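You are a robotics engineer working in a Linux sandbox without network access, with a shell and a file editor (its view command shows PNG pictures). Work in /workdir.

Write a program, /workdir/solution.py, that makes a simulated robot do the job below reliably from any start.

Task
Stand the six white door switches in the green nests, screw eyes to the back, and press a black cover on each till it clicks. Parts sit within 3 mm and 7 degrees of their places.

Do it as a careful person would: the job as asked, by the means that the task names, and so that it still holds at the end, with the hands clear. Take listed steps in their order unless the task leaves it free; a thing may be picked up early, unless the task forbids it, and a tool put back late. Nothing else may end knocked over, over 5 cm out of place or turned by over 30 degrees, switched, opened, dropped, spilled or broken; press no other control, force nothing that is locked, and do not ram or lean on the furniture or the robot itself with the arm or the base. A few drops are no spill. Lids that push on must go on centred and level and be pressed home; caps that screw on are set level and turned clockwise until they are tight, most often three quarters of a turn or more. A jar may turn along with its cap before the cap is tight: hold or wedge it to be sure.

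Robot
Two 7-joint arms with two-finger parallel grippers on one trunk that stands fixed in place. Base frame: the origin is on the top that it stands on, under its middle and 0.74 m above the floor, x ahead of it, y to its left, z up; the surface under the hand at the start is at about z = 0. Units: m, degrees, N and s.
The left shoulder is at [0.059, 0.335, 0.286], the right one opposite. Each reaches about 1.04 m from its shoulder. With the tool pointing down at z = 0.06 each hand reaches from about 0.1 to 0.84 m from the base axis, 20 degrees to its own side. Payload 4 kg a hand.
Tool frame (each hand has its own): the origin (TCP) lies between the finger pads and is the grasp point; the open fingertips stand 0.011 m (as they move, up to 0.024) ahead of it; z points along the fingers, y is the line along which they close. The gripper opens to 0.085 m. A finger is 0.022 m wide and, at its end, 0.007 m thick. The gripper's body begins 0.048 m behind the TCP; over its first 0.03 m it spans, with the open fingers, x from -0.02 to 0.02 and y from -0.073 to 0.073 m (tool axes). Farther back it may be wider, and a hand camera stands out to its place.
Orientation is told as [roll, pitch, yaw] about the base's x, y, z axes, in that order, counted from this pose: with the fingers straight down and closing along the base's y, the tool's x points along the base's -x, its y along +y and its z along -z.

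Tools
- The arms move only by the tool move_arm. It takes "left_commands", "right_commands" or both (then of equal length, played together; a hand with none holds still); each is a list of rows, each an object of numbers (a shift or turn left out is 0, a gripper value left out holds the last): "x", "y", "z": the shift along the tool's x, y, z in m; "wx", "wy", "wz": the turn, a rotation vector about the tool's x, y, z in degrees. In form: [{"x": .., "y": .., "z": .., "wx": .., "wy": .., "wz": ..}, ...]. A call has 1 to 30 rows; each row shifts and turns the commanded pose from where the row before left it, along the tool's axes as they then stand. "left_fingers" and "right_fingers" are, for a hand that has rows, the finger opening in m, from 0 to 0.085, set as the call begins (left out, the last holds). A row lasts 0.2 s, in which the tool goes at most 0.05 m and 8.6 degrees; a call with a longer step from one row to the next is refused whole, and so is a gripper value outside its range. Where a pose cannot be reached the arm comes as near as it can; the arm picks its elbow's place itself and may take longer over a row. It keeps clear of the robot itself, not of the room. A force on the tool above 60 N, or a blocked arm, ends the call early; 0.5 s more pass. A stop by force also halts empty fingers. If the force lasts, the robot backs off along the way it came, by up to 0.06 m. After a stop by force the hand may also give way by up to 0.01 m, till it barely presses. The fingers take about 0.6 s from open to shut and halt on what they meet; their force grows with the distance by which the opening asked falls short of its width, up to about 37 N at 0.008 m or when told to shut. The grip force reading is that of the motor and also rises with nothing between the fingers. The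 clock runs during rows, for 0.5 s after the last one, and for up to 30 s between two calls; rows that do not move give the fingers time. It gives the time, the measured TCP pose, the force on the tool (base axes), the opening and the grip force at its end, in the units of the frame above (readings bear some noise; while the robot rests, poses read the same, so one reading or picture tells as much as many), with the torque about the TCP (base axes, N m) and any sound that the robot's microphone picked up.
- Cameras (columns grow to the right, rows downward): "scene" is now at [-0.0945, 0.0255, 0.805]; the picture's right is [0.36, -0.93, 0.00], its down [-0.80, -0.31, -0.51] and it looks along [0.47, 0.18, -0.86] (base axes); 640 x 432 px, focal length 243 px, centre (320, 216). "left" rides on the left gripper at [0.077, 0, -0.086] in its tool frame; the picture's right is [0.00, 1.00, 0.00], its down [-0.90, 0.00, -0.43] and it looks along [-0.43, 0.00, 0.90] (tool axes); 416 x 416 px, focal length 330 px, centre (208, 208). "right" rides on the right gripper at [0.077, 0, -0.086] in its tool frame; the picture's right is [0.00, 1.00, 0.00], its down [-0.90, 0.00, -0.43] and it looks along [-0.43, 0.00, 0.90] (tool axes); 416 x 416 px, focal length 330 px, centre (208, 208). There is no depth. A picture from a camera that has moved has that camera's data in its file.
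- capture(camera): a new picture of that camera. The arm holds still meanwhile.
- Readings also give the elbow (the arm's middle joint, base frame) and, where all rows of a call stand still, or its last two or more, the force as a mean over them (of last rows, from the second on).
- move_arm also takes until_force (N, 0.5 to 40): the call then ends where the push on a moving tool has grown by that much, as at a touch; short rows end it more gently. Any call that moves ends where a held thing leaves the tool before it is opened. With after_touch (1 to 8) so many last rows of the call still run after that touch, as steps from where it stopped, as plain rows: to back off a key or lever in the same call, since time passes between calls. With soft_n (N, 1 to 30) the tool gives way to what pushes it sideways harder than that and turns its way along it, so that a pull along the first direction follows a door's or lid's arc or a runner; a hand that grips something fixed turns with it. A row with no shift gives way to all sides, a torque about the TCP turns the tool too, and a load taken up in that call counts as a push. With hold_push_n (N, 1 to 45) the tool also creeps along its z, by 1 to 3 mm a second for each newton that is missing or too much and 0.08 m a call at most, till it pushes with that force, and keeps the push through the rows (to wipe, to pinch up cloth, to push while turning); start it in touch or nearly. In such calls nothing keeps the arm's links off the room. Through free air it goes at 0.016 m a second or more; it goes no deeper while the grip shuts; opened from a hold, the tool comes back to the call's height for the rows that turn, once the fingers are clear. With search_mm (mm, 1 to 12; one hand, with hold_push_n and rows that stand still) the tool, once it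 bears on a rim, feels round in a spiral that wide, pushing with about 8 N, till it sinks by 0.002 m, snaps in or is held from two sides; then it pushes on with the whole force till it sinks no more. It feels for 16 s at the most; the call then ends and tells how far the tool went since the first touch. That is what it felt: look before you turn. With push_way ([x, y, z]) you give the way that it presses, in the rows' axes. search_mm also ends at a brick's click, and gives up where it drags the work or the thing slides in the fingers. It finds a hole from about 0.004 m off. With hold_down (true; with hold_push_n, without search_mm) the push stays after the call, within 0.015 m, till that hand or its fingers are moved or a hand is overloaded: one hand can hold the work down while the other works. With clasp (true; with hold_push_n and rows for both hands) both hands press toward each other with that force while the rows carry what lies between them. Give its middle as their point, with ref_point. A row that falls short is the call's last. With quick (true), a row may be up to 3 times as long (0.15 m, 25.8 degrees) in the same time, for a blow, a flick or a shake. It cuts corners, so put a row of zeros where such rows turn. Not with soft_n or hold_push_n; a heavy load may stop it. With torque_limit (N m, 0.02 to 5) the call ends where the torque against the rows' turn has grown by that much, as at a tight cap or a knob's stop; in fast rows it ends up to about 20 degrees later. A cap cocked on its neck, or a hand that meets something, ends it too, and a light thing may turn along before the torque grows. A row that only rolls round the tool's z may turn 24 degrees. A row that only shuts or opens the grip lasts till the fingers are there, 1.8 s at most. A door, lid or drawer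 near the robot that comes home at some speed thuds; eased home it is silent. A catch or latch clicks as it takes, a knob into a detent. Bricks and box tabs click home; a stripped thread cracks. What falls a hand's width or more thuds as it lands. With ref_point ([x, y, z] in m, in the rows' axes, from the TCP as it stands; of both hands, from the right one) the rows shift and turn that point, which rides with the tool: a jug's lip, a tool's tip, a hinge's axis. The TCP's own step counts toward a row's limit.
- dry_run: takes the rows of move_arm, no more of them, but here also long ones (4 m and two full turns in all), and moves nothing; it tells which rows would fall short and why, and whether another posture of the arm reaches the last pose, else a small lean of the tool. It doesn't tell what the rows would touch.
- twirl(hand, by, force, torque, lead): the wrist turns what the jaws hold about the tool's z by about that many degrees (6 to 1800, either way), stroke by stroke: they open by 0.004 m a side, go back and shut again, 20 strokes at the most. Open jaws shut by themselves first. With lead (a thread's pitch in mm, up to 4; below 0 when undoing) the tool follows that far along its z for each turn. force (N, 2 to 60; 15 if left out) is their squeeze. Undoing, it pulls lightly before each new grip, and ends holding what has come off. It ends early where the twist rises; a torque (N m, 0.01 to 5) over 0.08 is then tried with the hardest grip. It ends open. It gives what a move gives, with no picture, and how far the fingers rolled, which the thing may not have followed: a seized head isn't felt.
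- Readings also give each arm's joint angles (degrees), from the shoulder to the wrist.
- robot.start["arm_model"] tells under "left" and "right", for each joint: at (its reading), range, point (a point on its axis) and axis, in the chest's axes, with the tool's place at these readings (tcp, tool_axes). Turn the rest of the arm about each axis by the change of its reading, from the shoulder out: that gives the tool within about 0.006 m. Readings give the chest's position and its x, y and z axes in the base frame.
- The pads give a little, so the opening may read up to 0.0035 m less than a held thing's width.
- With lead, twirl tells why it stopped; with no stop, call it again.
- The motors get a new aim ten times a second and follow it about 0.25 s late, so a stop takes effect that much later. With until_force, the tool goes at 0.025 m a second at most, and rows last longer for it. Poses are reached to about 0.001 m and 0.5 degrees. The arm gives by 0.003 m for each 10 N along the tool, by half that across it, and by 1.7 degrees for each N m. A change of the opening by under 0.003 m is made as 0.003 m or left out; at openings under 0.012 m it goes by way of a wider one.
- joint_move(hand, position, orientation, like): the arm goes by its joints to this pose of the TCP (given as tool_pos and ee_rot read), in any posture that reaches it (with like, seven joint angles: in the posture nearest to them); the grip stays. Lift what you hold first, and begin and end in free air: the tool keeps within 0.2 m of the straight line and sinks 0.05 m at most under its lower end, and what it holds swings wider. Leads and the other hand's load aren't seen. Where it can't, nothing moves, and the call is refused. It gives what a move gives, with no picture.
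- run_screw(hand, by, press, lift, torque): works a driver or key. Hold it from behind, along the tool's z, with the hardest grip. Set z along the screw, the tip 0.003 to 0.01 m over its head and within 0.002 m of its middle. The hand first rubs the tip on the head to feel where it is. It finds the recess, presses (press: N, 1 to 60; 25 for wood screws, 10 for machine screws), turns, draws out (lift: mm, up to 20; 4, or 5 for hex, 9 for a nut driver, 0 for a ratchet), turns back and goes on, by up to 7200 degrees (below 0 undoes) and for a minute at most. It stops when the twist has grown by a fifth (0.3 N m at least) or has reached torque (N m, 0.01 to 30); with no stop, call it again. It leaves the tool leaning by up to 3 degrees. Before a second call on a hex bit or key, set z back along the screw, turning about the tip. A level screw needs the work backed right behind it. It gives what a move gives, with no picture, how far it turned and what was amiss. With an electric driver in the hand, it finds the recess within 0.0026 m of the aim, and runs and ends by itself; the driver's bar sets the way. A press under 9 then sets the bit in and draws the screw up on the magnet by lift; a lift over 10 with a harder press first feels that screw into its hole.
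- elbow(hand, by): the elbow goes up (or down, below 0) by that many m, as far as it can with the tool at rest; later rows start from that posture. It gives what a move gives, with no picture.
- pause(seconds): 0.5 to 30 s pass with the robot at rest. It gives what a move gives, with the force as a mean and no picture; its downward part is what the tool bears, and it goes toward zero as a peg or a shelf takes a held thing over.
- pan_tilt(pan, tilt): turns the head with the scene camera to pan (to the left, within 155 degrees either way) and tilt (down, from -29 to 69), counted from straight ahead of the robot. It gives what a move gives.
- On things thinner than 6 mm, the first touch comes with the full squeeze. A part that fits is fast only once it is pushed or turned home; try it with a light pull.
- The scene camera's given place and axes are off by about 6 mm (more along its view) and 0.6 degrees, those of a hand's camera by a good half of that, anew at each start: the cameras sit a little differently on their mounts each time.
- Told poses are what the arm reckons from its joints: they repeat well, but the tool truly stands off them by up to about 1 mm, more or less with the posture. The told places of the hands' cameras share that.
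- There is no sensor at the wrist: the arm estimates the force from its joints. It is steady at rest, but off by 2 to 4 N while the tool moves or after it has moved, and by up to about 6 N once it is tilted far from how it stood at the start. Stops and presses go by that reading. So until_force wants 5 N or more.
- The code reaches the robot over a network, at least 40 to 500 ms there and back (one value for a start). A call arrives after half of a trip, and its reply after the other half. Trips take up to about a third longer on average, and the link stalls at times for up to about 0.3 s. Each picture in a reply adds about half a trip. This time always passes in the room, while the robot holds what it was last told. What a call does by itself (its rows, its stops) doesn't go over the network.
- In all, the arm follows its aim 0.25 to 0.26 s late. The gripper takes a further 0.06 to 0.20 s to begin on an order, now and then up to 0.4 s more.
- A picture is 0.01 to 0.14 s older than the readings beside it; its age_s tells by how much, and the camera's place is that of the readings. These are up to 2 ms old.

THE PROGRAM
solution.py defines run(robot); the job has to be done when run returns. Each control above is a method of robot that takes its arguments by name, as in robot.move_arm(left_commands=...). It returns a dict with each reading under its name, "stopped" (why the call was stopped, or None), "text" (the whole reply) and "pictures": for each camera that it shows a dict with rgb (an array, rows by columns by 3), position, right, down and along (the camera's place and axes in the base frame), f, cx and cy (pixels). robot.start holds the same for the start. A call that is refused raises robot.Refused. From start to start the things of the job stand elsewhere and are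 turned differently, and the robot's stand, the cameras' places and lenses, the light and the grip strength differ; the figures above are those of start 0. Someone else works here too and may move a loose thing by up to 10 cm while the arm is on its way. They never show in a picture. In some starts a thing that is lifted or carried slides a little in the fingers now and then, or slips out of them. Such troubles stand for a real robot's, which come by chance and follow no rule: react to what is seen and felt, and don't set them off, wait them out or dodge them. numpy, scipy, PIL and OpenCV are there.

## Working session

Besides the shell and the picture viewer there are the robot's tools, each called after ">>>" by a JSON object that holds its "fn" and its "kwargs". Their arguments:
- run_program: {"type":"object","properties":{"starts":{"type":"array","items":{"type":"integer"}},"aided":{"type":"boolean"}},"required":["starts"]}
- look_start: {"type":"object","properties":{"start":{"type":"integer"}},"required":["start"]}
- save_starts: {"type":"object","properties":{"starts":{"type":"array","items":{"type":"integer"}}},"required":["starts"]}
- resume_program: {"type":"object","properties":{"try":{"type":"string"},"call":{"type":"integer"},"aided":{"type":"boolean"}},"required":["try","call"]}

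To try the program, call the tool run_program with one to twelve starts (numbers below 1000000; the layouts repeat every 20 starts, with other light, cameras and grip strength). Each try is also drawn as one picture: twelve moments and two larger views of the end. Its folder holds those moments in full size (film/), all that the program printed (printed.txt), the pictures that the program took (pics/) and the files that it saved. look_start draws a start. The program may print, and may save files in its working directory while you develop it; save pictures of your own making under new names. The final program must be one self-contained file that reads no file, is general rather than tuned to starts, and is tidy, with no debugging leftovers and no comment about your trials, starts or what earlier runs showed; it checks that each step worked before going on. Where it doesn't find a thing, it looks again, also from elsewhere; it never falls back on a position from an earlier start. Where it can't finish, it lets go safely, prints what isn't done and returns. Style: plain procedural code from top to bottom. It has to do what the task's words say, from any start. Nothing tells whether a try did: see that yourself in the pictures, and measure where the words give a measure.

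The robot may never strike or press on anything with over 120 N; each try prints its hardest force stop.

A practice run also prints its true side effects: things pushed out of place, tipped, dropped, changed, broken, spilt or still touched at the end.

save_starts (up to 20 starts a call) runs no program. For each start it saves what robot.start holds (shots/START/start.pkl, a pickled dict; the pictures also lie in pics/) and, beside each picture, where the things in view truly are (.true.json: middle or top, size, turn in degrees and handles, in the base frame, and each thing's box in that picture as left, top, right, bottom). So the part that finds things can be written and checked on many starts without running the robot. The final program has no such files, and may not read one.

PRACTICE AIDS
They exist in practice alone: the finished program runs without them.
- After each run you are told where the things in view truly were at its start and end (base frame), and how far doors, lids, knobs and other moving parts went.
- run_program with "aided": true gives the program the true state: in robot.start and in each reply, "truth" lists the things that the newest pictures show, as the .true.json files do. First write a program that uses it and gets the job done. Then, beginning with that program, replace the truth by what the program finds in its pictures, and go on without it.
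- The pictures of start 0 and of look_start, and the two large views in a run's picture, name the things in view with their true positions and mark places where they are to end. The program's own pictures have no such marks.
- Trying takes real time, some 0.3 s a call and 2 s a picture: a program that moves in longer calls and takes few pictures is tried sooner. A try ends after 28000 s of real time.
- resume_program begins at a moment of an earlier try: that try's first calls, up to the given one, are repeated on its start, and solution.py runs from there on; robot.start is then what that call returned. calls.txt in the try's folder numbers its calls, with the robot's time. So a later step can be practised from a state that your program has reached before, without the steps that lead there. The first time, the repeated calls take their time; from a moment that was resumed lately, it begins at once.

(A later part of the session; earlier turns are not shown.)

```bash
cd /workdir; cat src/3_moves.py src/4_job.py src/5_debug.py
```

```text
# ---------------------------------------------------------------- moving

def tool_pose(hand):
    return frame(np.array(job.reading[hand + "_tool_pos"]) * 1000, turn(*job.reading[hand + "_ee_rot"]) @ DOWN)


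def grip_width(hand):
    return job.reading[hand + "_grip_width"] * 1000


def rows(start, path):
    steps = [gap(a, b) * (0.001, 0.001, 0.001, 1, 1, 1) for a, b in zip([start] + path, path)]
    return [dict(zip(("x", "y", "z", "wx", "wy", "wz"), map(float, step))) for step in steps]


def move(hand, path, **options):
    """Play a list of poses; says whether it ran to its end."""
    for i in range(0, len(path), 30):
        part = path[i:i + 30]
        job.reading = job.robot.move_arm(**{hand + "_commands": rows(job.aim[hand], part)}, **options)
        job.heard += str(job.reading.get("heard", ""))
        note("    move", hand, len(part), options, part[-1], "err", (tool_pose(hand) - part[-1])[:3, 3].round(1), round(length(gap(part[-1], tool_pose(hand))[3:]), 1), "F", job.reading[hand + "_contact_force"], "w", round(grip_width(hand), 1), job.reading["stopped"], job.reading.get("heard", ""), quiet=not (job.reading["stopped"] or job.reading.get("heard") or not close(part[-1], tool_pose(hand), 1.5, 1)))  #D
        job.aim[hand] = tool_pose(hand) if job.reading["stopped"] else part[-1]
        if job.reading["stopped"]:
            return False
    return True


def line(start, end, stride=40.0):
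    step = gap(start, end)
    count = max(1, math.ceil(length(step[:3]) / stride), math.ceil(length(step[3:]) / 8))
    return [start @ nudge(step * (i + 1) / count) for i in range(count)]


def arrive(hand, path):
    """Follow a path through free air to its very end. The aim is kept in step with the readings."""
    goal = path[-1]
    for _ in range(3):
        if not move(hand, path + [goal]):
            return False
        miss = gap(goal, tool_pose(hand))
        if close(goal, tool_pose(hand), 1.5, 1):
            job.aim[hand] = goal @ nudge(0.3 * miss)
            return True
        job.aim[hand] = tool_pose(hand)
        if length(miss[:3]) > 25:
            break
        path = line(job.aim[hand], goal)
    return False


def go_straight(hand, goal):
    return arrive(hand, line(job.aim[hand], goal))


def feel_to(hand, goal, force=8, stride=5):
    """Go straight to a pose, but stop at a touch; says whether there was none."""
    return move(hand, line(job.aim[hand], goal, stride), until_force=force)


def set_fingers(hand, opening):
    if opening == 0 or abs(grip_width(hand) - opening) > 2:
        move(hand, [job.aim[hand]], **{hand + "_fingers": opening / 1000})


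def polar(hand, pose):
    """The wrist's distance and bearing from the shoulder, the TCP's height, the tool's lean, and its roll from that bearing.

    The wrist can't roll through the bearing itself, so paths are made in these terms, with the roll between 0 and 360.
    """
    x, y, _ = apply(pose, WRIST) - SHOULDER[hand]
    lean = swing(-UP, pose[:3, 2])
    upright = nudge(np.r_[0, 0, 0, -lean])[:3, :3] @ pose[:3, :3] @ DOWN
    bearing = math.degrees(math.atan2(y, x))
    roll = (math.degrees(math.atan2(upright[1, 0], upright[0, 0])) - bearing) % 360
    return np.array([math.hypot(x, y), bearing, pose[2, 3], lean[0], lean[1], roll])


def from_polar(hand, values):
    distance, bearing, z, lean_x, lean_y, roll = values
    axes = nudge(np.array([0, 0, 0, lean_x, lean_y, 0]))[:3, :3] @ turn(z=bearing + roll) @ DOWN
    place = SHOULDER[hand] + turn(z=bearing)[:, 0] * distance - axes @ WRIST
    return frame((place[0], place[1], z), axes)


def in_reach(hand, pose):
    values = polar(hand, pose)
    return 255 < length(apply(pose, WRIST) - SHOULDER[hand]) < 715 and values[0] > 170 and 12 < values[5] < 348


def sweep(hand, start, end, timing):
    """Poses between two sets of polar values. Timing is the part of the way over which the tool turns."""
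    def pose_at(share):
        turned = np.interp(share, timing, (0, 1))
        return from_polar(hand, start + (end - start) * np.repeat((share, turned), 3))

    shares = np.linspace(0, 1, 21)
    poses = [pose_at(share) for share in shares]
    steps = np.array([gap(a, b) for a, b in zip(poses, poses[1:])])
    effort = np.r_[0, np.cumsum(np.maximum(length(steps[:, :3]) / 36, length(steps[:, 3:]) / 7.5) + 1e-6)]
    return [pose_at(share) for share in np.interp(np.linspace(0, effort[-1], math.ceil(effort[-1]) + 1), effort, shares)]


def routes(hand, start, goal, points, heights):
    """Clear ways to a pose, the lowest first: each goes up, across and down."""
    first, last = polar(hand, start), polar(hand, goal)
    if start is job.aim[hand]:
        joints = job.reading[hand + "_joint angles"]
        first[5] += 360 * round((180 - SIDE[hand] * (joints[4] + joints[6]) - first[5]) / 360)
    for level, timing in product((0, 100, 120, 145, 180, 240, 330), ((0, 1), (0, 0.5), (0.5, 1))):
        first[2], last[2] = max(start[2, 3], level), max(goal[2, 3], level)
        if level and level <= min(start[2, 3], goal[2, 3]):
            continue
        across = sweep(hand, first, last, timing)
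        if all(room(heights, points, pose) > 10 for a, b in zip(across, across[1:]) for pose in line(a, b, 15)):
            legs = [(start, across[0]), None, (across[-1], goal)]
            yield [line(*leg) if leg else across[1:] for leg in legs if not (leg and close(*leg, 0.01, 0.01))]


def rehearse(hand, legs):
    """Ask the robot whether it can follow these legs, with the other arm out of the way."""
    park("left" if hand == "right" else "right")
    stride = math.ceil(sum(map(len, legs)) / (30 - len(legs)))
    path = [pose for leg in legs for pose in leg[::-stride][::-1]]
    answer = job.robot.dry_run(**{hand + "_commands": rows(job.aim[hand], path)})
    if hand + " hand would fall short" in answer: note("    dry run", hand, len(path), str(answer[hand + " hand would fall short"])[:200])  #D
    return hand + " hand would fall short" not in answer


def carried_points(opening, kind=None, pose=None):
    points = hand_points(round(opening))
    return np.r_[points, apply(pose, kind.shape.hull)] if kind else points


def travel(hand, goal, check=True):
    """Take a hand, with what it holds, over everything on the bench to a pose."""
    held = (job.held.kind, job.held.pose) if job.held else ()
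    for legs in islice(routes(hand, job.aim[hand], goal, carried_points(grip_width(hand), *held), height_map()), 4):
        if not check or rehearse(hand, legs):
            job.parked.discard(hand)
            return all(arrive(hand, leg) for leg in legs)
    return False


def park(hand):
    """Hold an arm up at its own side. There is a wall on the right, so that arm points straight ahead."""
    if hand not in job.parked:
        goal = from_polar(hand, (380, PARKING[hand], 340, 0, 0, 180))
        if not travel(hand, goal, check=False):
            note("park failed", hand)  #D
        job.parked.add(hand)


def capture(hand):
    shot = job.robot.capture(camera=hand)["pictures"][hand]
    axes = Rotation.from_matrix(np.c_[shot["right"], shot["down"], shot["along"]]).as_matrix() @ MOUNT[:3, :3].T
    return picture(shot, hand, frame(tool_pose(hand)[:3, 3], axes), grip_width(hand))


def view(target, distance, variant=0):
    """Take a picture of a place on the bench from about straight above, with an empty hand. Variants look from other sides."""
    heights, options = height_map(), []
    for hand, yaw, lean in product(SIDE, range(0, 360, 30), (25, 10, -5)):
        axes = turn(y=lean, z=yaw) @ DOWN
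        pose = frame(np.array([*target[:2], 0]) - axes @ apply(MOUNT, (0, 0, distance)), axes)
        if in_reach(hand, pose) and room(heights, hand_points(OPEN), pose) > 10:
            values, now = polar(hand, pose), polar(hand, job.aim[hand])
            cost = abs(lean - (10 if variant else 25)) * 15 + abs(values[0] - 450) * 0.5 + 100 * (hand in job.parked)
            options.append((cost + abs(abs(values[5] - now[5]) - (120 if variant else 0)) * 0.6, hand, pose))
    for _, hand, pose in sorted(options, key=lambda option: option[0])[:10]:
        set_fingers(hand, OPEN)
        if travel(hand, pose):
            if hand not in job.calibrated:
                set_fingers(hand, 40)
                narrow = capture(hand)
                set_fingers(hand, OPEN)
                calibrate([narrow, capture(hand)])
            return capture(hand)
    note("no view of", target)  #D
    return None


# ---------------------------------------------------------------- the job

SURVEY = [(120, 520), (380, 430), (410, 150), (130, 170), (160, -110), (410, -110)]
APPROACH = 45


def survey(variant=0):
    """Look over the whole bench ahead for the fixture and the parts."""
    pics = [pic for pic in (view(spot, 440, variant) for spot in SURVEY) if pic]
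    if job.fixture is None:
        find_fixture(pics)
    if job.fixture is not None:
        for pic in pics:
            take_stock(pic)


def look_around(place):
    """Look closely round a place, from two sides."""
    for variant in (0, 1):
        pic = view(place, 260, variant) or view(place, 440, variant)
        if pic:
            take_stock(pic)


def open_nests(kind):
    return [nest for nest, parts in enumerate(job.fitted) if len(parts) == (0 if kind is SWITCH else 1)]


def seat_pose(kind, nest):
    return job.fixture @ NESTS[nest] @ kind.seat


def candidates(kind):
    """The loose parts nearest to the fixture, as many as are needed; those that leave the least choice come first."""
    parts = sorted((part for part in job.loose if part.kind is kind), key=lambda part: length(middle(part) - job.fixture[:3, 3]))
    return sorted(parts[:len(open_nests(kind))], key=lambda part: -length(middle(part) - SHOULDER["right"]))


def can_hold(hand, pose, hold, heights):
    """Whether a hand has the reach and the room to grip or let go of a part at this pose."""
    tool = pose @ hold.pose
    return (tool[2, 2] < -0.3 and in_reach(hand, tool) and in_reach(hand, raised(tool, APPROACH))
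            and all(room(heights, hand_points(round(opening)), tool) > 0.3 for opening in (hold.opening, hold.width)))


def free_spots(kind, heights, ways):
    """Poses on open bench from which a part can be fitted in one of these ways, the nearest to the fixture first."""
    clear = cv2.dilate(heights, disc(22)) < 1
    places = [apply(job.fixture, (x, y, 0)) for x, y in product(span(240, 30), span(330, 30))]
    places = sorted((place for place in places if clear[tuple(cells(place)[::-1])]), key=lambda p: length(p - job.fixture[:3, 3]))
    poses = (resting(kind, turn(z=yaw) @ kind.rests[0], place) for place, yaw in product(places[:60:2], range(0, 360, 45)))
    return [pose for pose in poses if any(can_hold(hand, pose, hold, heights) for hand, hold in ways)]


def options(kind):
    """Ways to go on, the best first: straight into a nest, or else to a better place on the bench."""
    around_seats = height_map(without=[parts[0] for parts in job.fitted if parts and kind is COVER])

    def seats(hand, hold):
        return [(nest, seat_pose(kind, nest)) for nest in open_nests(kind) if can_hold(hand, seat_pose(kind, nest), hold, around_seats)]

    for direct, part in product((True, False), candidates(kind)):
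        heights = height_map(without=[part])
        hands = sorted(SIDE, key=lambda hand: abs(length(middle(part)[:2] - SHOULDER[hand][:2]) - 450) + 150 * (hand in job.parked))
        if not direct:
            spots = free_spots(kind, heights, [(hand, hold) for hand, hold in product(SIDE, kind.fitting[:2]) if seats(hand, hold)])
        for hold, hand in product(kind.fitting if direct else kind.fitting + kind.others, hands):
            if can_hold(hand, part.pose, hold, heights):
                targets = seats(hand, hold) if direct else ((None, pose) for pose in spots if can_hold(hand, pose, hold, heights))
                for nest, pose in islice(targets, 3):
                    yield Record(part=part, hand=hand, grasp=hold, nest=nest, target=pose, heights=heights)


def choose_plan(kind):
    """The first option for which the whole way is clear and in reach."""
    for plan in islice(options(kind), 60):
        hand, hold = plan.hand, plan.grasp
        take, put = plan.part.pose @ hold.pose, plan.target @ hold.pose
        over_take, over_put = raised(take, APPROACH), raised(put, kind.hover)
        fetch = next(routes(hand, job.aim[hand], over_take, carried_points(hold.opening), plan.heights), None)
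        bring = next(routes(hand, over_take, raised(put, APPROACH), carried_points(hold.width, kind, inv(hold.pose)), plan.heights), None)
        if fetch and bring and rehearse(hand, fetch + [[take], [over_take]] + bring + [[put]]):
            note("PLAN", kind.name, hand, "nest", plan.nest, "part", plan.part.pose, "tool", take, "to", put)  #D
            return plan
    return None


def holding(hand):
    return job.held is not None and grip_width(hand) > 4


def pick(plan):
    """Look at the part from just above, grip it and lift it; says whether it is in the hand."""
    hand, hold, planned = plan.hand, plan.grasp, plan.part
    set_fingers(hand, hold.opening)
    if not travel(hand, raised(planned.pose @ hold.pose, APPROACH)):
        return False
    pic = capture(hand)
    take_stock(pic)
    part = next((part for part in job.loose if part.seen is pic and length(middle(part) - middle(planned)) < 16), None)
    if part is None:
        note("not there")  #D
        job.loose = [part for part in job.loose if part is not planned]
        look_around(middle(planned))
        return False
    if part.kind is not planned.kind or not close(part.pose, planned.pose, 10, 15):
        return False
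    take = part.pose @ hold.pose
    if room(height_map(without=[part]), hand_points(hold.opening), take) < -1:
        return False
    if go_straight(hand, raised(take, 22)) and feel_to(hand, take):
        set_fingers(hand, 0)
        note("  grip", round(grip_width(hand), 1), job.reading[hand + "_grasp_force"], "err", (tool_pose(hand) - take)[:3, 3].round(1))  #D
        if abs(grip_width(hand) - hold.width) < 3:
            job.loose = [other for other in job.loose if other is not part]
            pose = inv(tool_pose(hand)) @ part.pose
            job.held = Record(kind=part.kind, grasp=hold, pose=inv(hold.pose))
            job.held.pose[[0, 2], 3] = pose[[0, 2], 3]
            go_straight(hand, raised(take, APPROACH))
            return True
        set_fingers(hand, hold.opening)
    go_straight(hand, raised(job.aim[hand], APPROACH))
    return False


def let_go(hand):
    """Open the fingers and lift the hand clear."""
    set_fingers(hand, max(job.held.grasp.opening, round(grip_width(hand))))
    job.held = None
    go_straight(hand, raised(job.aim[hand], APPROACH))


def line_up(plan):
    """Bring the held part over its target, going by a picture of both; gives the tool's pose at the target."""
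    hand, kind = plan.hand, job.held.kind
    for _ in range(4):
        if not holding(hand):
            break
        pic = capture(hand)
        if not find_in_hand(pic) or plan.nest is not None and not refit_fixture(pic):
            break
        put = (plan.target if plan.nest is None else seat_pose(kind, plan.nest)) @ inv(job.held.pose)
        over = raised(put, kind.hover)
        if close(pic.tool, over, 2.5, 2):
            return put if go_straight(hand, over) else None
        if over[2, 3] < job.aim[hand][2, 3] - 5:
            go_straight(hand, raised(over, job.aim[hand][2, 3] - over[2, 3]))
        go_straight(hand, over)
    return None


def insert_switch(hand, put):
    """Lower the switch into its pocket; says whether it reached the bottom."""
    feel_to(hand, raised(put, -2), stride=4)
    note("  insert", (tool_pose(hand) - put)[:3, 3].round(1), job.reading[hand + "_contact_force"])  #D
    return tool_pose(hand)[2, 3] - put[2, 3] < 3


def press_cover(hand, put):
    """Set the cover on its switch and press ever harder; says whether it clicked."""
    job.heard = ""
    feel_to(hand, raised(put, 2), stride=4)
    for depth in (-4, -7, -10, -13):
        move(hand, line(job.aim[hand], raised(put, depth), 1.5))
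        note("  press", depth, (tool_pose(hand) - put)[:3, 3].round(1), job.reading[hand + "_contact_force"], job.heard)  #D
        if "snap" in job.heard or job.reading[hand + "_contact_force"][2] > 34:
            break
    move(hand, line(job.aim[hand], raised(put, tool_pose(hand)[2, 3] - put[2, 3]), 5))
    return "snap" in job.heard


def deliver(plan):
    """Carry the held part to its target and leave it there, or else somewhere safe."""
    hand, kind = plan.hand, job.held.kind
    if travel(hand, raised(plan.target @ inv(job.held.pose), APPROACH)):
        go_straight(hand, raised(plan.target @ inv(job.held.pose), kind.hover + 2))
    for _ in range(4):
        put = line_up(plan)
        if put is None:
            break
        if plan.nest is None:
            feel_to(hand, put, stride=4)
            let_go(hand)
            take_stock(capture(hand))
            return
        if (insert_switch if kind is SWITCH else press_cover)(hand, put):
            let_go(hand)
            pic = capture(hand)
            refit_fixture(pic)
            pose = find_in_nest(pic, kind, plan.nest)
            if pose is not None:
                job.fitted[plan.nest].append(Record(kind=kind, pose=pose))
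            return
        go_straight(hand, raised(put, kind.hover))
    note("DELIVERY FAILED", holding(hand), tool_pose(hand))  #D
    place = tool_pose(hand)[:3, 3]
    let_go(hand)
    look_around(place)


def fit_all(kind):
    """Fit parts of one kind until no nest is open for them, or nothing more can be done."""
    searches = 0
    for _ in range(30):
        if not open_nests(kind):
            break
        plan = choose_plan(kind)
        if plan is None:
            searches += 1
            if searches > 2:
                break
            note("NO PLAN", [part.pose for part in candidates(kind)])  #D
            survey(searches)
        elif pick(plan):
            deliver(plan)


def run(robot):
    robot = debug_begin(robot)  #D
    vars(job).update(robot=robot, reading=robot.start, heard="", parked=set(), calibrated=set(), held=None, loose=[],
                     fixture=None, fitted=[[] for _ in NESTS], free=np.zeros(MAP_SIZE, bool), mount=dict.fromkeys(SIDE, MOUNT))
    job.aim = {hand: tool_pose(hand) for hand in SIDE}
    survey()
    if job.fixture is not None:
        for kind in (SWITCH, COVER):
            fit_all(kind)
    for hand in SIDE:
        park(hand)
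    switches, covers = (sum(len(parts) > level for parts in job.fitted) for level in (0, 1))
    print(f"{switches} of 6 switches stand in their nests, and {covers} of 6 covers are pressed on.")


# ---- debug
import pickle, time, traceback, os
DBG = Record(log=[], n=0, shown={}, verbose=bool(os.environ.get("VERB")), t0=time.time(), out=".", file=None)


def fmt(a):
    if isinstance(a, np.ndarray) and a.shape == (4, 4):
        R = a[:3, :3] @ DOWN if a[2, 2] < -0.3 and False else a[:3, :3]
        return "<%.1f %.1f %.1f|%.1f %.1f %.1f>" % (*a[:3, 3], *Rotation.from_matrix(R).as_euler("xyz", degrees=True))
    if isinstance(a, (list, tuple)):
        return "[" + " ".join(map(fmt, a)) + "]"
    if isinstance(a, np.ndarray):
        return "(" + " ".join("%g" % v for v in a.ravel()) + ")"
    return str(a)


def note(*a, quiet=False):
    if quiet: return
    line_ = "%3d %4d/%3d " % (DBG.n, time.time() - DBG.t0, time.process_time()) + " ".join(map(fmt, a))
    if DBG.file: DBG.file.write(line_ + "\n"); DBG.file.flush()
    if DBG.verbose: print(line_)


def show(pic, shape, pose, blockers):
    if getattr(DBG, "pic", None) is not pic:
        DBG.pic = pic
        DBG.im = cv2.resize((255 * np.clip(pic.rgb[..., ::-1] / 255, 0, 1) ** 0.7).astype(np.uint8), None, fx=2, fy=2, interpolation=cv2.INTER_CUBIC)
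    i = visible(pic, shape, pose, blockers)
    for u, v in (project(pic, apply(inv(pic.camera) @ pose, shape.points[i])) + 0.5) * 2:
        DBG.im[int(v), int(u)] = (0, 255, 255) if shape is FIXTURE else (0, 0, 255)
    cv2.imwrite(f"{DBG.out}/fit_{getattr(pic, 'n', 0):03d}.jpg", DBG.im, [cv2.IMWRITE_JPEG_QUALITY, 92])


class Recorder:
    def __init__(self, robot):
        self.robot, self.start, self.Refused = robot, robot.start, robot.Refused
        self.f = open("record.pkl", "wb")
        self.dump("start", {}, robot.start)

    def dump(self, name, kw, reply):
        r = {k: v for k, v in reply.items() if k != "pictures"}
        r["pictures"] = {c: {**p, "rgb": cv2.imencode(".png", p["rgb"])[1]} for c, p in reply.get("pictures", {}).items()}
        pickle.dump((name, kw, r), self.f); self.f.flush()

    def __getattr__(self, name):
        def call(**kw):
            reply = getattr(self.robot, name)(**kw)
            DBG.n += 1
            self.dump(name, kw, reply)
            return reply
        return call


_picture = picture


def picture(*a):
    pic = _picture(*a)
    pic.n = DBG.n
    return pic


def debug_begin(robot):
    DBG.n = 0
    DBG.file = open(f"{DBG.out}/log.txt", "w")
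    return robot if getattr(robot, "replay", False) is True else Recorder(robot)
```

```bash
cd /workdir; sed -n 1,400p src/2_vision.py | sed -n 60,135p; ls runs; cat rp.py sub.py sheet.py build.py
```

```text
    crease = (shape.normals[0] * shape.normals[1]).sum(1) < 0.8
    pixels = project(pic, apply(inv(pic.camera) @ pose, shape.points))
    index = np.flatnonzero(((first * second < 0) | crease & (np.maximum(first, second) > 0))
                           & (np.abs((sight * shape.ways).sum(1)) < 0.97)
                           & (pixels > 4).all(1) & (pixels < pic.size - 5).all(1))
    for other, place in [(shape, pose)] + blockers:
        index = index[~hidden(apply(inv(place) @ pose, shape.points[index]), apply(inv(place), pic.camera[:3, 3]), other)]
    return index


def edge_score(pic, points, ways):
    """How well edge points in the camera's frame lie on edges of the picture, from 0 to 1."""
    normals = pixel_normals(pic, points, ways)
    direction = np.rint(np.arctan2(normals[..., 1], normals[..., 0]) * 8 / math.pi).astype(int) % 8
    pixels = np.clip(np.rint(project(pic, points)), 0, pic.size - 1).astype(int)
    return pic.edges[direction, pixels[..., 1], pixels[..., 0]].sum(-1) / max(points.shape[-2], 30)


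def find_edges(pic, points, ways, reach):
    """For each point, the nearest clear edge within reach pixels along its normal: place, normal and weight."""
    pixels, normals = project(pic, points), pixel_normals(pic, points, ways)
    offsets = np.arange(-reach - 1.5, reach + 1.51, 0.5)
    profile = 0
    for aside in (-1, 0, 1):
        grid = ((pixels + aside * normals[:, ::-1] * (1, -1))[:, None] + offsets[:, None] * normals[:, None]).astype(np.float32)
        profile = profile + cv2.remap(pic.rgb, grid[..., 0], grid[..., 1], cv2.INTER_CUBIC, borderMode=cv2.BORDER_REPLICATE) / 3
    slope, offsets = length(profile[:, 3:] - profile[:, :-3]), (offsets[3:] + offsets[:-3]) / 2
    inner = slope[:, 1:-1]
    worth = np.sqrt(inner) * np.exp(-(offsets[1:-1] / reach) ** 2) * (inner >= slope[:, :-2]) * (inner > slope[:, 2:])
    best = worth.argmax(1) + 1
    before, peak, after = (slope[np.arange(len(best)), best + k] for k in (-1, 0, 1))
    weights = np.clip((peak - 4) / 14, 0, 1) * (worth.max(1) > 0)
    offset = offsets[best] + np.clip(0.25 * (before - after) / np.minimum(before - 2 * peak + after, -1e-6), -0.5, 0.5)
    return pixels + offset[:, None] * normals, normals, weights


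def refine(pics, shape, pose, pivot, spread, blockers, start=(0,) * 6, reaches=(4, 3, 2, 1.5)):
    """Pull a shape onto the edges of the pictures; gives its pose and its edge score.

    It shifts and turns in the pivot's frame, where spread says how uncertain the given pose is.
    """
    step, local, prior = np.array(start, float), inv(pivot) @ pose, np.diag(1 / np.square(spread))
    views = []
    for pic in pics:
        index = visible(pic, shape, pivot @ nudge(step) @ local, blockers(pic))
        if len(index) > 20:
            views.append((pic, inv(pic.camera) @ pivot, apply(local, shape.points[index]), shape.ways[index] @ local[:3, :3].T))

    def in_camera(to_camera, points, ways):
        whole = to_camera @ nudge(step)
        return apply(whole, points), ways @ whole[:3, :3].T

    for reach in reaches:
        found = [find_edges(view[0], *in_camera(*view[1:]), reach) for view in views]
        for _ in range(3):
            normal_matrix, pull = prior.copy(), -prior @ step
            for (pic, to_camera, points, ways), (pixels, normals, weights) in zip(views, found):
                seen = in_camera(to_camera, points, ways)[0]
                miss = ((project(pic, seen) - pixels) * normals).sum(1)
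                by_shift = np.c_[normals, -(normals * seen[:, :2]).sum(1) / seen[:, 2]] * pic.focal / seen[:, 2:]
                by_shift = by_shift @ to_camera[:3, :3]
                slopes = np.c_[by_shift, np.radians(np.cross(points @ nudge(step)[:3, :3].T, by_shift))]
                weighted = slopes.T * (0.7 * weights / (1 + (miss / (0.3 * reach)) ** 2) ** 2)
                normal_matrix, pull = normal_matrix + weighted @ slopes, pull - weighted @ miss
            step += np.linalg.solve(normal_matrix, pull)
    scores = []
    for pic, *edges in views:
        points, ways = in_camera(*edges)
        pixels, _, weights = find_edges(pic, points, ways, 2)
        scores.append((np.sqrt(weights) * np.exp(-(length(pixels - project(pic, points)) / 0.9) ** 2)).mean())
    return pivot @ nudge(step) @ local, float(np.mean(scores)) if scores else 0.0


def search(pics, shape, pose, pivot, spread, blockers, grid, tries=3):
    """Like refine, but from the best of a grid of steps, which gives the values for each of the six freedoms."""
    steps, local = np.array(list(product(*grid)), float), inv(pivot) @ pose
002_start0
003_start0
004_start0
005_start0
006_start0
006_start1
006_start2
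007_start2
007_start3
007_start4
007_start5
007_start6
007_start7
import pickle,sys,os,re,importlib.util,numpy as np,cv2
def load_mod(path='/workdir/solution.py'):
    sp=importlib.util.spec_from_file_location('sol',path); m=importlib.util.module_from_spec(sp); sp.loader.exec_module(m); return m
def record(d):
    out=[]
    with open(d+'/record.pkl','rb') as f:
        while True:
            try: n,k,r=pickle.load(f)
            except Exception: break
            for p in r['pictures'].values(): p['rgb']=cv2.imdecode(p['rgb'],1)
            out.append((n,k,r))
    return out
class End(BaseException): pass
class Replay:
    replay=True
    class Refused(Exception): pass
    def __init__(s,rec,stop=None): s.rec=rec; s.i=0; s.start=rec[0][2]; s.stop=stop or len(rec)-1
    def __getattr__(s,name):
        def call(**kw):
            s.i+=1; s.mod.DBG.n=s.i
            if s.i>s.stop or s.rec[s.i][0]!=name: raise End(f'{s.i} {name}')
            return s.rec[s.i][2]
        return call
def replay(d,stop=None,mod=None,verbose=False):
    S=load_mod(mod or d+'/solution.py'); R=Replay(record(d),stop); R.mod=S
    os.makedirs('/tmp/rp',exist_ok=True); S.DBG.out='/tmp/rp'; S.DBG.verbose=verbose
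    try: S.run(R)
    except End as e: print('replay ended',e)
    return S
def mounts(S,d):
    m={}
    for l in open(d+'/log.txt'):
        g=re.match(r'.* calibrate (\w+) \S+ \((.*)\)',l)
        if g: m.setdefault(g[1],[]).append(np.array(g[2].split(),float))
    return {h:S.MOUNT@S.nudge(np.mean(m[h][-2:],0)) if h in m else S.MOUNT for h in S.SIDE}
def pics(S,d,which=None):
    S.job.mount=mounts(S,d); S.job.held=None; out={}
    class Rb:
        def capture(s,camera): return s.r
    S.job.robot=Rb()
    for i,(n,k,r) in enumerate(record(d)):
        if 'left_tool_pos' in r: S.job.reading=r
        if n=='capture' and (which is None or i in which):
            S.job.robot.r=r; S.DBG.n=i; out[i]=S.capture(k['camera'])
    return out
def sub(p,*pairs):
    p='/workdir/'+p; t=open(p).read()
    for a,b in pairs:
        assert t.count(a)==1,(p,a,t.count(a))
        t=t.replace(a,b)
    open(p,'w').write(t)
def between(p,a,b,new):
    p='/workdir/'+p; t=open(p).read(); i=t.index(a); j=t.index(b,i+1) if b else len(t)
    open(p,'w').write(t[:i]+new+t[j:])
import sys,pickle,cv2,numpy as np
def load(p):
    if p.endswith('.pkl'): return pickle.load(open(p,'rb'))['rgb'][...,::-1].copy()
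    return cv2.imread(p)
def sheet(paths,out,cols=3,sc=1.5,crop=None,gamma=1.0,rot=False):
    ims=[]
    for p in paths:
        im=load(p)
        if crop: im=im[crop[1]:crop[3],crop[0]:crop[2]]
        im=(255*(im/255.)**gamma).astype(np.uint8)
        if rot: im=im[::-1,::-1]
        im=cv2.resize(im,None,fx=sc,fy=sc,interpolation=cv2.INTER_CUBIC)
        cv2.putText(im,p.split('/')[-1][:-4],(3,15),0,0.5,(0,0,255),1)
        ims.append(im)
    while len(ims)%cols: ims.append(np.zeros_like(ims[0]))
    cv2.imwrite(out,np.vstack([np.hstack(ims[i:i+cols]) for i in range(0,len(ims),cols)]))
import sys,glob,re
final=len(sys.argv)>1 and sys.argv[1]=='final'
files=sorted(glob.glob('/workdir/src/[1-4]_*.py'))+([] if final else ['/workdir/src/5_debug.py'])
t=''.join(open(f).read() for f in files)
if final: t=''.join(l for l in t.splitlines(True) if not l.rstrip().endswith('#D'))
open(sys.argv[2] if len(sys.argv)>2 else '/workdir/solution.py','w').write(t)
print(len(t.splitlines()),'lines')
```

```bash
cd /workdir; grep -v " see \| unknown " runs/007_start2/log.txt | cut -c1-260 | head -90
```

```text
  9   15/  1 calibrate left 39.9 (1.28 0.72 -8.1 0.04 -0.06 -0.08) 0.91
  9   16/  2 calibrate left 85.3 (1.28 0.82 -8.69 0.07 -0.07 -0.11) 0.87
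 25   41/  5 nest pattern 0.87 <313.0 229.0 0.0|0.0 0.0 0.0>
 25   42/  5 fixture 0.87 <316.8 229.2 -0.0|0.0 -0.0 -0.0>
 27   90/ 19 PLAN switch right nest 0 part <386.8 92.7 3.1|0.2 42.9 -19.9> tool <411.2 83.6 39.7|179.8 -27.9 160.0> to <347.9 283.2 54.5|180.0 15.0 180.0>
 34  111/ 23   grip 17.6 39.0 err (-0.5 0.1 0.8)
 39  120/ 24   in hand 0.42 (-1.63 -0.17 0.78 -0.16 3.6 -0.02)
 39  120/ 24   refit fixture 0.23 <316.9 229.5 -0.7|0.0 -0.0 0.2>
 39  120/ 24 DELIVERY FAILED True <346.6 283.5 77.6|179.9 14.9 -179.7>
 48  133/ 25 calibrate right 39.699999999999996 (-2.39 3.03 -5.3 -0.11 -0.18 0.01) 0.89
 48  134/ 26 calibrate right 85.3 (-2.53 3.41 -5.34 0.02 -0.12 0) 0.84
 53  141/ 27 PLAN switch right nest 0 part <306.0 96.8 2.5|0.1 42.5 -19.4> tool <330.2 88.1 39.2|179.9 -27.5 160.6> to <347.9 283.2 54.5|180.0 15.0 180.0>
 60  155/ 29   grip 17.6 38.9 err (-0.2 0.1 0.3)
 64  162/ 29     move right 2 {} <347.7 283.2 77.6|180.0 15.0 180.0> err (0.1 1.3 7.7) 0.4 F [-1.7 -1.8 12.3] w 17.6 None click
 65  163/ 29     move right 2 {} <347.7 283.2 77.6|180.0 15.0 180.0> err (0.4 1.9 7.5) 0.5 F [-3.4 -3.2 20.7] w 17.6 None 
 66  165/ 29     move right 2 {} <347.7 283.2 77.6|180.0 15.0 180.0> err (1.2 2.2 6.2) 1.0 F [-1.8 -3.4 27.5] w 17.6 None 
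 67  166/ 29   in hand 0.74 (0.73 -0.03 -1.64 0.11 4.06 -0.25)
 67  166/ 29   refit fixture 0.89 <315.7 229.9 0.5|0.1 -0.1 0.1>
 68  169/ 29     move right 2 {} <346.3 283.8 83.8|179.8 19.1 179.8> err (0.9 1.5 -0.5) 0.4 F [-1.5 0.4 25.4] w 17.6 None 
 70  172/ 29     move right 2 {} <346.3 283.8 74.4|179.8 19.1 179.8> err (2.2 0.7 7.6) 0.8 F [1.4 -0.4 33.5] w 17.6 None 
 71  173/ 29     move right 2 {} <346.3 283.8 74.4|179.8 19.1 179.8> err (6.5 0.2 3) 0.5 F [8.5 1.9 35.1] w 17.6 None 
 72  175/ 29     move right 2 {} <346.3 283.8 74.4|179.8 19.1 179.8> err (9.5 -3 -3.4) 1.0 F [19.3 3.2 31.1] w 17.6 None 
 73  177/ 30   in hand 0.4 (-2.31 0.06 2.98 -0.14 13.78 0.13)
 73  177/ 30   refit fixture 0.87 <316.1 229.8 0.6|0.1 -0.1 0.1>
 74  179/ 30     move right 3 {} <338.6 283.8 73.6|179.9 32.9 179.9> err (6.8 -3.9 -1.2) 1.3 F [25.5 1.0 29.0] w 17.6 None 
 75  180/ 30     move right 2 {} <338.6 283.8 73.6|179.9 32.9 179.9> err (-6.9 -3 -6.4) 3.4 F [5.0 -0.6 15.6] w 19.9 None 
 76  181/ 30     move right 2 {} <338.6 283.8 73.6|179.9 32.9 179.9> err (-19.4 -2.1 -17.5) 3.7 F [-3.1 -0.6 12.8] w 17.2 None 
 77  183/ 30   in hand 0.47 (-13.69 0.09 -5.06 0.03 8.39 -0)
 77  183/ 30   refit fixture 0.87 <316.0 230.0 0.5|0.0 -0.1 0.1>
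 78  184/ 30     move right 3 {} <329.2 283.9 58.8|179.9 41.3 179.9> err (-9.6 -2.3 -2.8) 11.8 F [-2.6 -0.6 13.0] w 17.2 None 
 79  186/ 30     move right 3 {} <329.2 283.9 58.8|179.9 41.3 179.9> err (-9.4 -2.3 -2.6) 11.8 F [-2.4 -0.6 13.0] w 17.2 None 
 80  187/ 30     move right 3 {} <329.2 283.9 58.8|179.9 41.3 179.9> err (-9.2 -2.4 -2.6) 11.8 F [-2.2 -0.5 12.9] w 17.2 None 
 81  189/ 30   in hand 0.58 (-1.61 -0.14 0.2 -0.06 7.29 0.08)
 81  189/ 31   refit fixture 0.87 <316.0 229.9 0.6|0.0 -0.1 0.1>
 82  190/ 31     move right 4 {} <326.1 284.0 56.0|-179.9 48.6 -180.0> err (-5.8 -2.5 0.2) 19.0 F [-1.9 -0.6 12.8] w 17.2 None 
 83  192/ 31     move right 4 {} <326.1 284.0 56.0|-179.9 48.6 -180.0> err (-5.8 -2.5 0.1) 19.0 F [-1.8 -0.5 12.9] w 17.2 None 
 84  193/ 31     move right 4 {} <326.1 284.0 56.0|-179.9 48.6 -180.0> err (-5.6 -2.5 0.1) 19.0 F [-1.6 -0.5 12.9] w 17.2 None 
 84  193/ 31 DELIVERY FAILED True <320.5 281.5 56.1|-178.6 29.6 -178.5>
 86  196/ 31     move right 3 {} <320.5 281.5 101.1|-178.6 29.6 -178.5> err (0.6 -2.9 -8.5) 0.9 F [-0.9 -3.5 1.7] w 32.8 None 
 95  210/ 32 PLAN switch right nest 0 part <386.0 22.3 3.0|0.1 42.6 6.4> tool <411.6 25.1 39.7|179.9 -27.6 -173.6> to <347.0 283.9 55.2|180.0 15.1 -179.9>
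102  223/ 33   grip 17.6 38.6 err (0.4 0.4 -0.2)
106  231/ 33     move right 2 {} <347.4 283.9 78.3|180.0 15.1 -179.9> err (0.9 1.1 6.6) 0.5 F [-0.2 -2.2 11.1] w 17.6 None click
107  233/ 33     move right 2 {} <347.4 283.9 78.3|180.0 15.1 -179.9> err (1 1.7 6.3) 0.4 F [0.5 -2.5 18.5] w 17.6 None 
108  234/ 33     move right 2 {} <347.4 283.9 78.3|180.0 15.1 -179.9> err (0.9 1.8 6.2) 0.5 F [1.0 -1.4 24.7] w 17.6 None 
109  236/ 33   in hand 0.73 (-0.23 0.04 -0.35 0 -0.03 0.09)
109  236/ 33   refit fixture 0.85 <316.2 229.9 0.6|0.0 -0.0 0.1>
110  238/ 33     move right 2 {} <347.6 283.9 84.5|180.0 15.0 -179.9> err (0.7 1.7 -0.1) 0.4 F [2.1 -0.6 24.8] w 17.6 None 
112  241/ 33     move right 2 {} <347.6 283.9 75.9|180.0 15.0 -179.9> err (1.1 1 7.9) 0.4 F [1.1 -0.7 33.4] w 17.6 None 
113  242/ 33     move right 2 {} <347.6 283.9 75.9|180.0 15.0 -179.9> err (4.5 1.6 4.4) 1.1 F [5.9 2.0 36.8] w 17.6 None 
114  244/ 33     move right 2 {} <347.6 283.9 75.9|180.0 15.0 -179.9> err (8.2 -1.1 -1) 0.5 F [15.1 4.6 32.3] w 17.6 None 
115  245/ 34   in hand 0.45 (0.78 0.19 -1.66 -0.17 0.64 -0.03)
115  246/ 34   refit fixture 0.82 <315.8 230.3 1.3|0.1 -0.0 0.1>
116  248/ 34     move right 2 {} <348.1 284.1 75.2|-179.9 15.7 -179.9> err (6.9 -3.8 -2.4) 0.9 F [21.9 3.1 28.8] w 17.6 None 
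117  251/ 34     move right 2 {} <348.1 284.1 75.2|-179.9 15.7 -179.9> err (5.6 -3.8 0.6) 0.8 F [1.2 -1.6 5.0] w 17.6 stopped in row 2 (right hand): the arm was blocked; the commanded pose is now the measured one 
118  252/ 34   in hand 0.41 (4.55 0.11 2.34 0.07 16.54 0.03)
118  252/ 34   refit fixture 0.82 <315.9 230.0 0.6|0.1 -0.1 0.1>
120  257/ 34   in hand 0.5 (-9.39 0.06 -5.55 -0 18.8 0.07)
120  257/ 34   refit fixture 0.8 <316.0 229.7 0.6|0.0 -0.0 0.1>
121  258/ 34     move right 4 {} <338.8 283.3 76.4|-179.8 51.0 -179.6> err (5 -0.1 -0.3) 16.2 F [0.6 -2.2 5.4] w 17.6 None 
122  260/ 34     move right 4 {} <338.8 283.3 76.4|-179.8 51.0 -179.6> err (5 -0.1 -0.2) 16.2 F [0.5 -2.3 5.3] w 17.6 None 
123  261/ 34     move right 4 {} <338.8 283.3 76.4|-179.8 51.0 -179.6> err (5 -0.1 -0.2) 16.2 F [0.5 -2.3 5.3] w 17.6 None 
124  262/ 34     move right 4 {} <338.8 283.3 61.2|-179.8 51.0 -179.6> err (5 -0.1 15) 16.2 F [0.5 -2.3 5.3] w 17.6 None 
125  264/ 34     move right 4 {} <338.8 283.3 61.2|-179.8 51.0 -179.6> err (5 -0.1 14.9) 16.2 F [0.5 -2.3 5.3] w 17.6 None 
126  265/ 34     move right 4 {} <338.8 283.3 61.2|-179.8 51.0 -179.6> err (5 -0.2 14.9) 16.2 F [0.5 -2.3 5.3] w 17.6 None 
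126  265/ 34 DELIVERY FAILED True <343.8 283.1 76.1|-179.6 34.8 -179.7>
127  267/ 34     move right 1 {'right_fingers': 0.033} <343.8 283.1 76.1|-179.6 34.8 -179.7> err (-2.1 0.9 -0.9) 0.0 F [0.1 -1.6 0.8] w 33.2 None 
128  268/ 34     move right 3 {} <343.8 283.1 121.1|-179.6 34.8 -179.7> err (-1.1 0.9 -0.9) 0.1 F [0.2 -2.2 0.8] w 33.2 None 
137  280/ 36 PLAN switch right nest 0 part <226.2 84.4 3.3|0.0 43.3 13.4> tool <251.7 90.4 39.7|180.0 -28.3 -166.7> to <347.0 283.7 55.1|180.0 15.0 -179.9>
144  291/ 36   grip 17.6 39.4 err (0.4 -0.4 0.3)
147  296/ 37     move right 8 {} <346.9 283.7 100.6|180.0 15.0 -179.9> err (0.6 -0.4 -1.8) 0.2 F [0.3 -1.6 0.5] w 17.6 None 
149  299/ 37     move right 2 {} <346.9 283.7 78.6|180.0 15.0 -179.9> err (0.1 1 6.8) 0.4 F [-2.3 -1.1 10.3] w 17.6 None click
150  301/ 37     move right 2 {} <346.9 283.7 78.6|180.0 15.0 -179.9> err (-0.1 1.8 6.6) 0.2 F [-2.7 -2.5 18.4] w 17.6 None 
151  303/ 37     move right 2 {} <346.9 283.7 78.6|180.0 15.0 -179.9> err (0.4 2.2 6.4) 0.4 F [-3.2 -3.9 26.5] w 17.6 None 
152  304/ 37   in hand 0.69 (-0.24 -0.02 -0.51 -0.12 0.18 -0.15)
152  304/ 37   refit fixture 0.84 <316.0 230.0 0.7|0.1 0.0 0.1>
153  306/ 37     move right 2 {} <346.7 284.0 85.0|-180.0 15.2 179.9> err (0.3 1.6 0) 0.5 F [-1.6 -0.8 24.3] w 17.6 None 
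155  308/ 37     move right 2 {} <346.7 284.0 76.1|-180.0 15.2 179.9> err (2.5 1.2 7.4) 0.6 F [-1.5 -1.6 34.3] w 17.6 None 
156  310/ 37     move right 2 {} <346.7 284.0 76.1|-180.0 15.2 179.9> err (5.4 0.9 4.7) 0.9 F [5.2 1.7 36.2] w 17.6 None 
157  311/ 37     move right 2 {} <346.7 284.0 76.1|-180.0 15.2 179.9> err (9.6 -0.4 1.5) 1.0 F [1.0 -3.2 4.0] w 17.6 stopped in row 2 (right hand): the arm was blocked; the commanded pose is now the measured one 
158  312/ 37   in hand 0.45 (-5.45 0.08 -4.5 -0.04 12.28 -0)
158  313/ 37   refit fixture 0.81 <316.2 229.7 0.4|0.1 -0.0 0.1>
159  314/ 37     move right 3 {} <340.1 283.7 77.6|-180.0 27.5 179.9> err (-0.6 -0.1 -0.5) 0.3 F [0.2 -0.4 3.4] w 17.6 None click
160  316/ 37     move right 2 {} <340.1 283.7 67.7|-180.0 27.5 179.9> err (0.2 1.1 6.3) 0.2 F [1.1 -2.2 13.5] w 17.6 None 
161  318/ 37     move right 2 {} <340.1 283.7 67.7|-180.0 27.5 179.9> err (0.7 0.9 5.9) 0.5 F [1.2 -4.2 18.9] w 17.6 None 
162  320/ 37     move right 2 {} <340.1 283.7 67.7|-180.0 27.5 179.9> err (1.7 1.9 4.2) 0.7 F [2.1 -3.3 23.8] w 17.6 None 
163  321/ 38   in hand 0.68 (-0.12 -0.08 0.23 -0.06 20.8 0.08)
163  321/ 38   refit fixture 0.8 <316.0 229.9 0.7|0.1 -0.1 0.1>
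164  323/ 38     move right 4 {} <333.7 284.0 71.9|-179.8 48.3 -180.0> err (6.1 1.8 -1.4) 15.1 F [3.9 -1.7 21.5] w 17.6 None 
165  325/ 38     move right 3 {} <333.7 284.0 71.9|-179.8 48.3 -180.0> err (6.2 1.7 -1.6) 15.1 F [4.0 -1.6 21.2] w 17.6 None 
166  326/ 38     move right 3 {} <333.7 284.0 71.9|-179.8 48.3 -180.0> err (6.2 1.6 -1.8) 15.1 F [4.0 -1.6 21.1] w 17.6 None 
```

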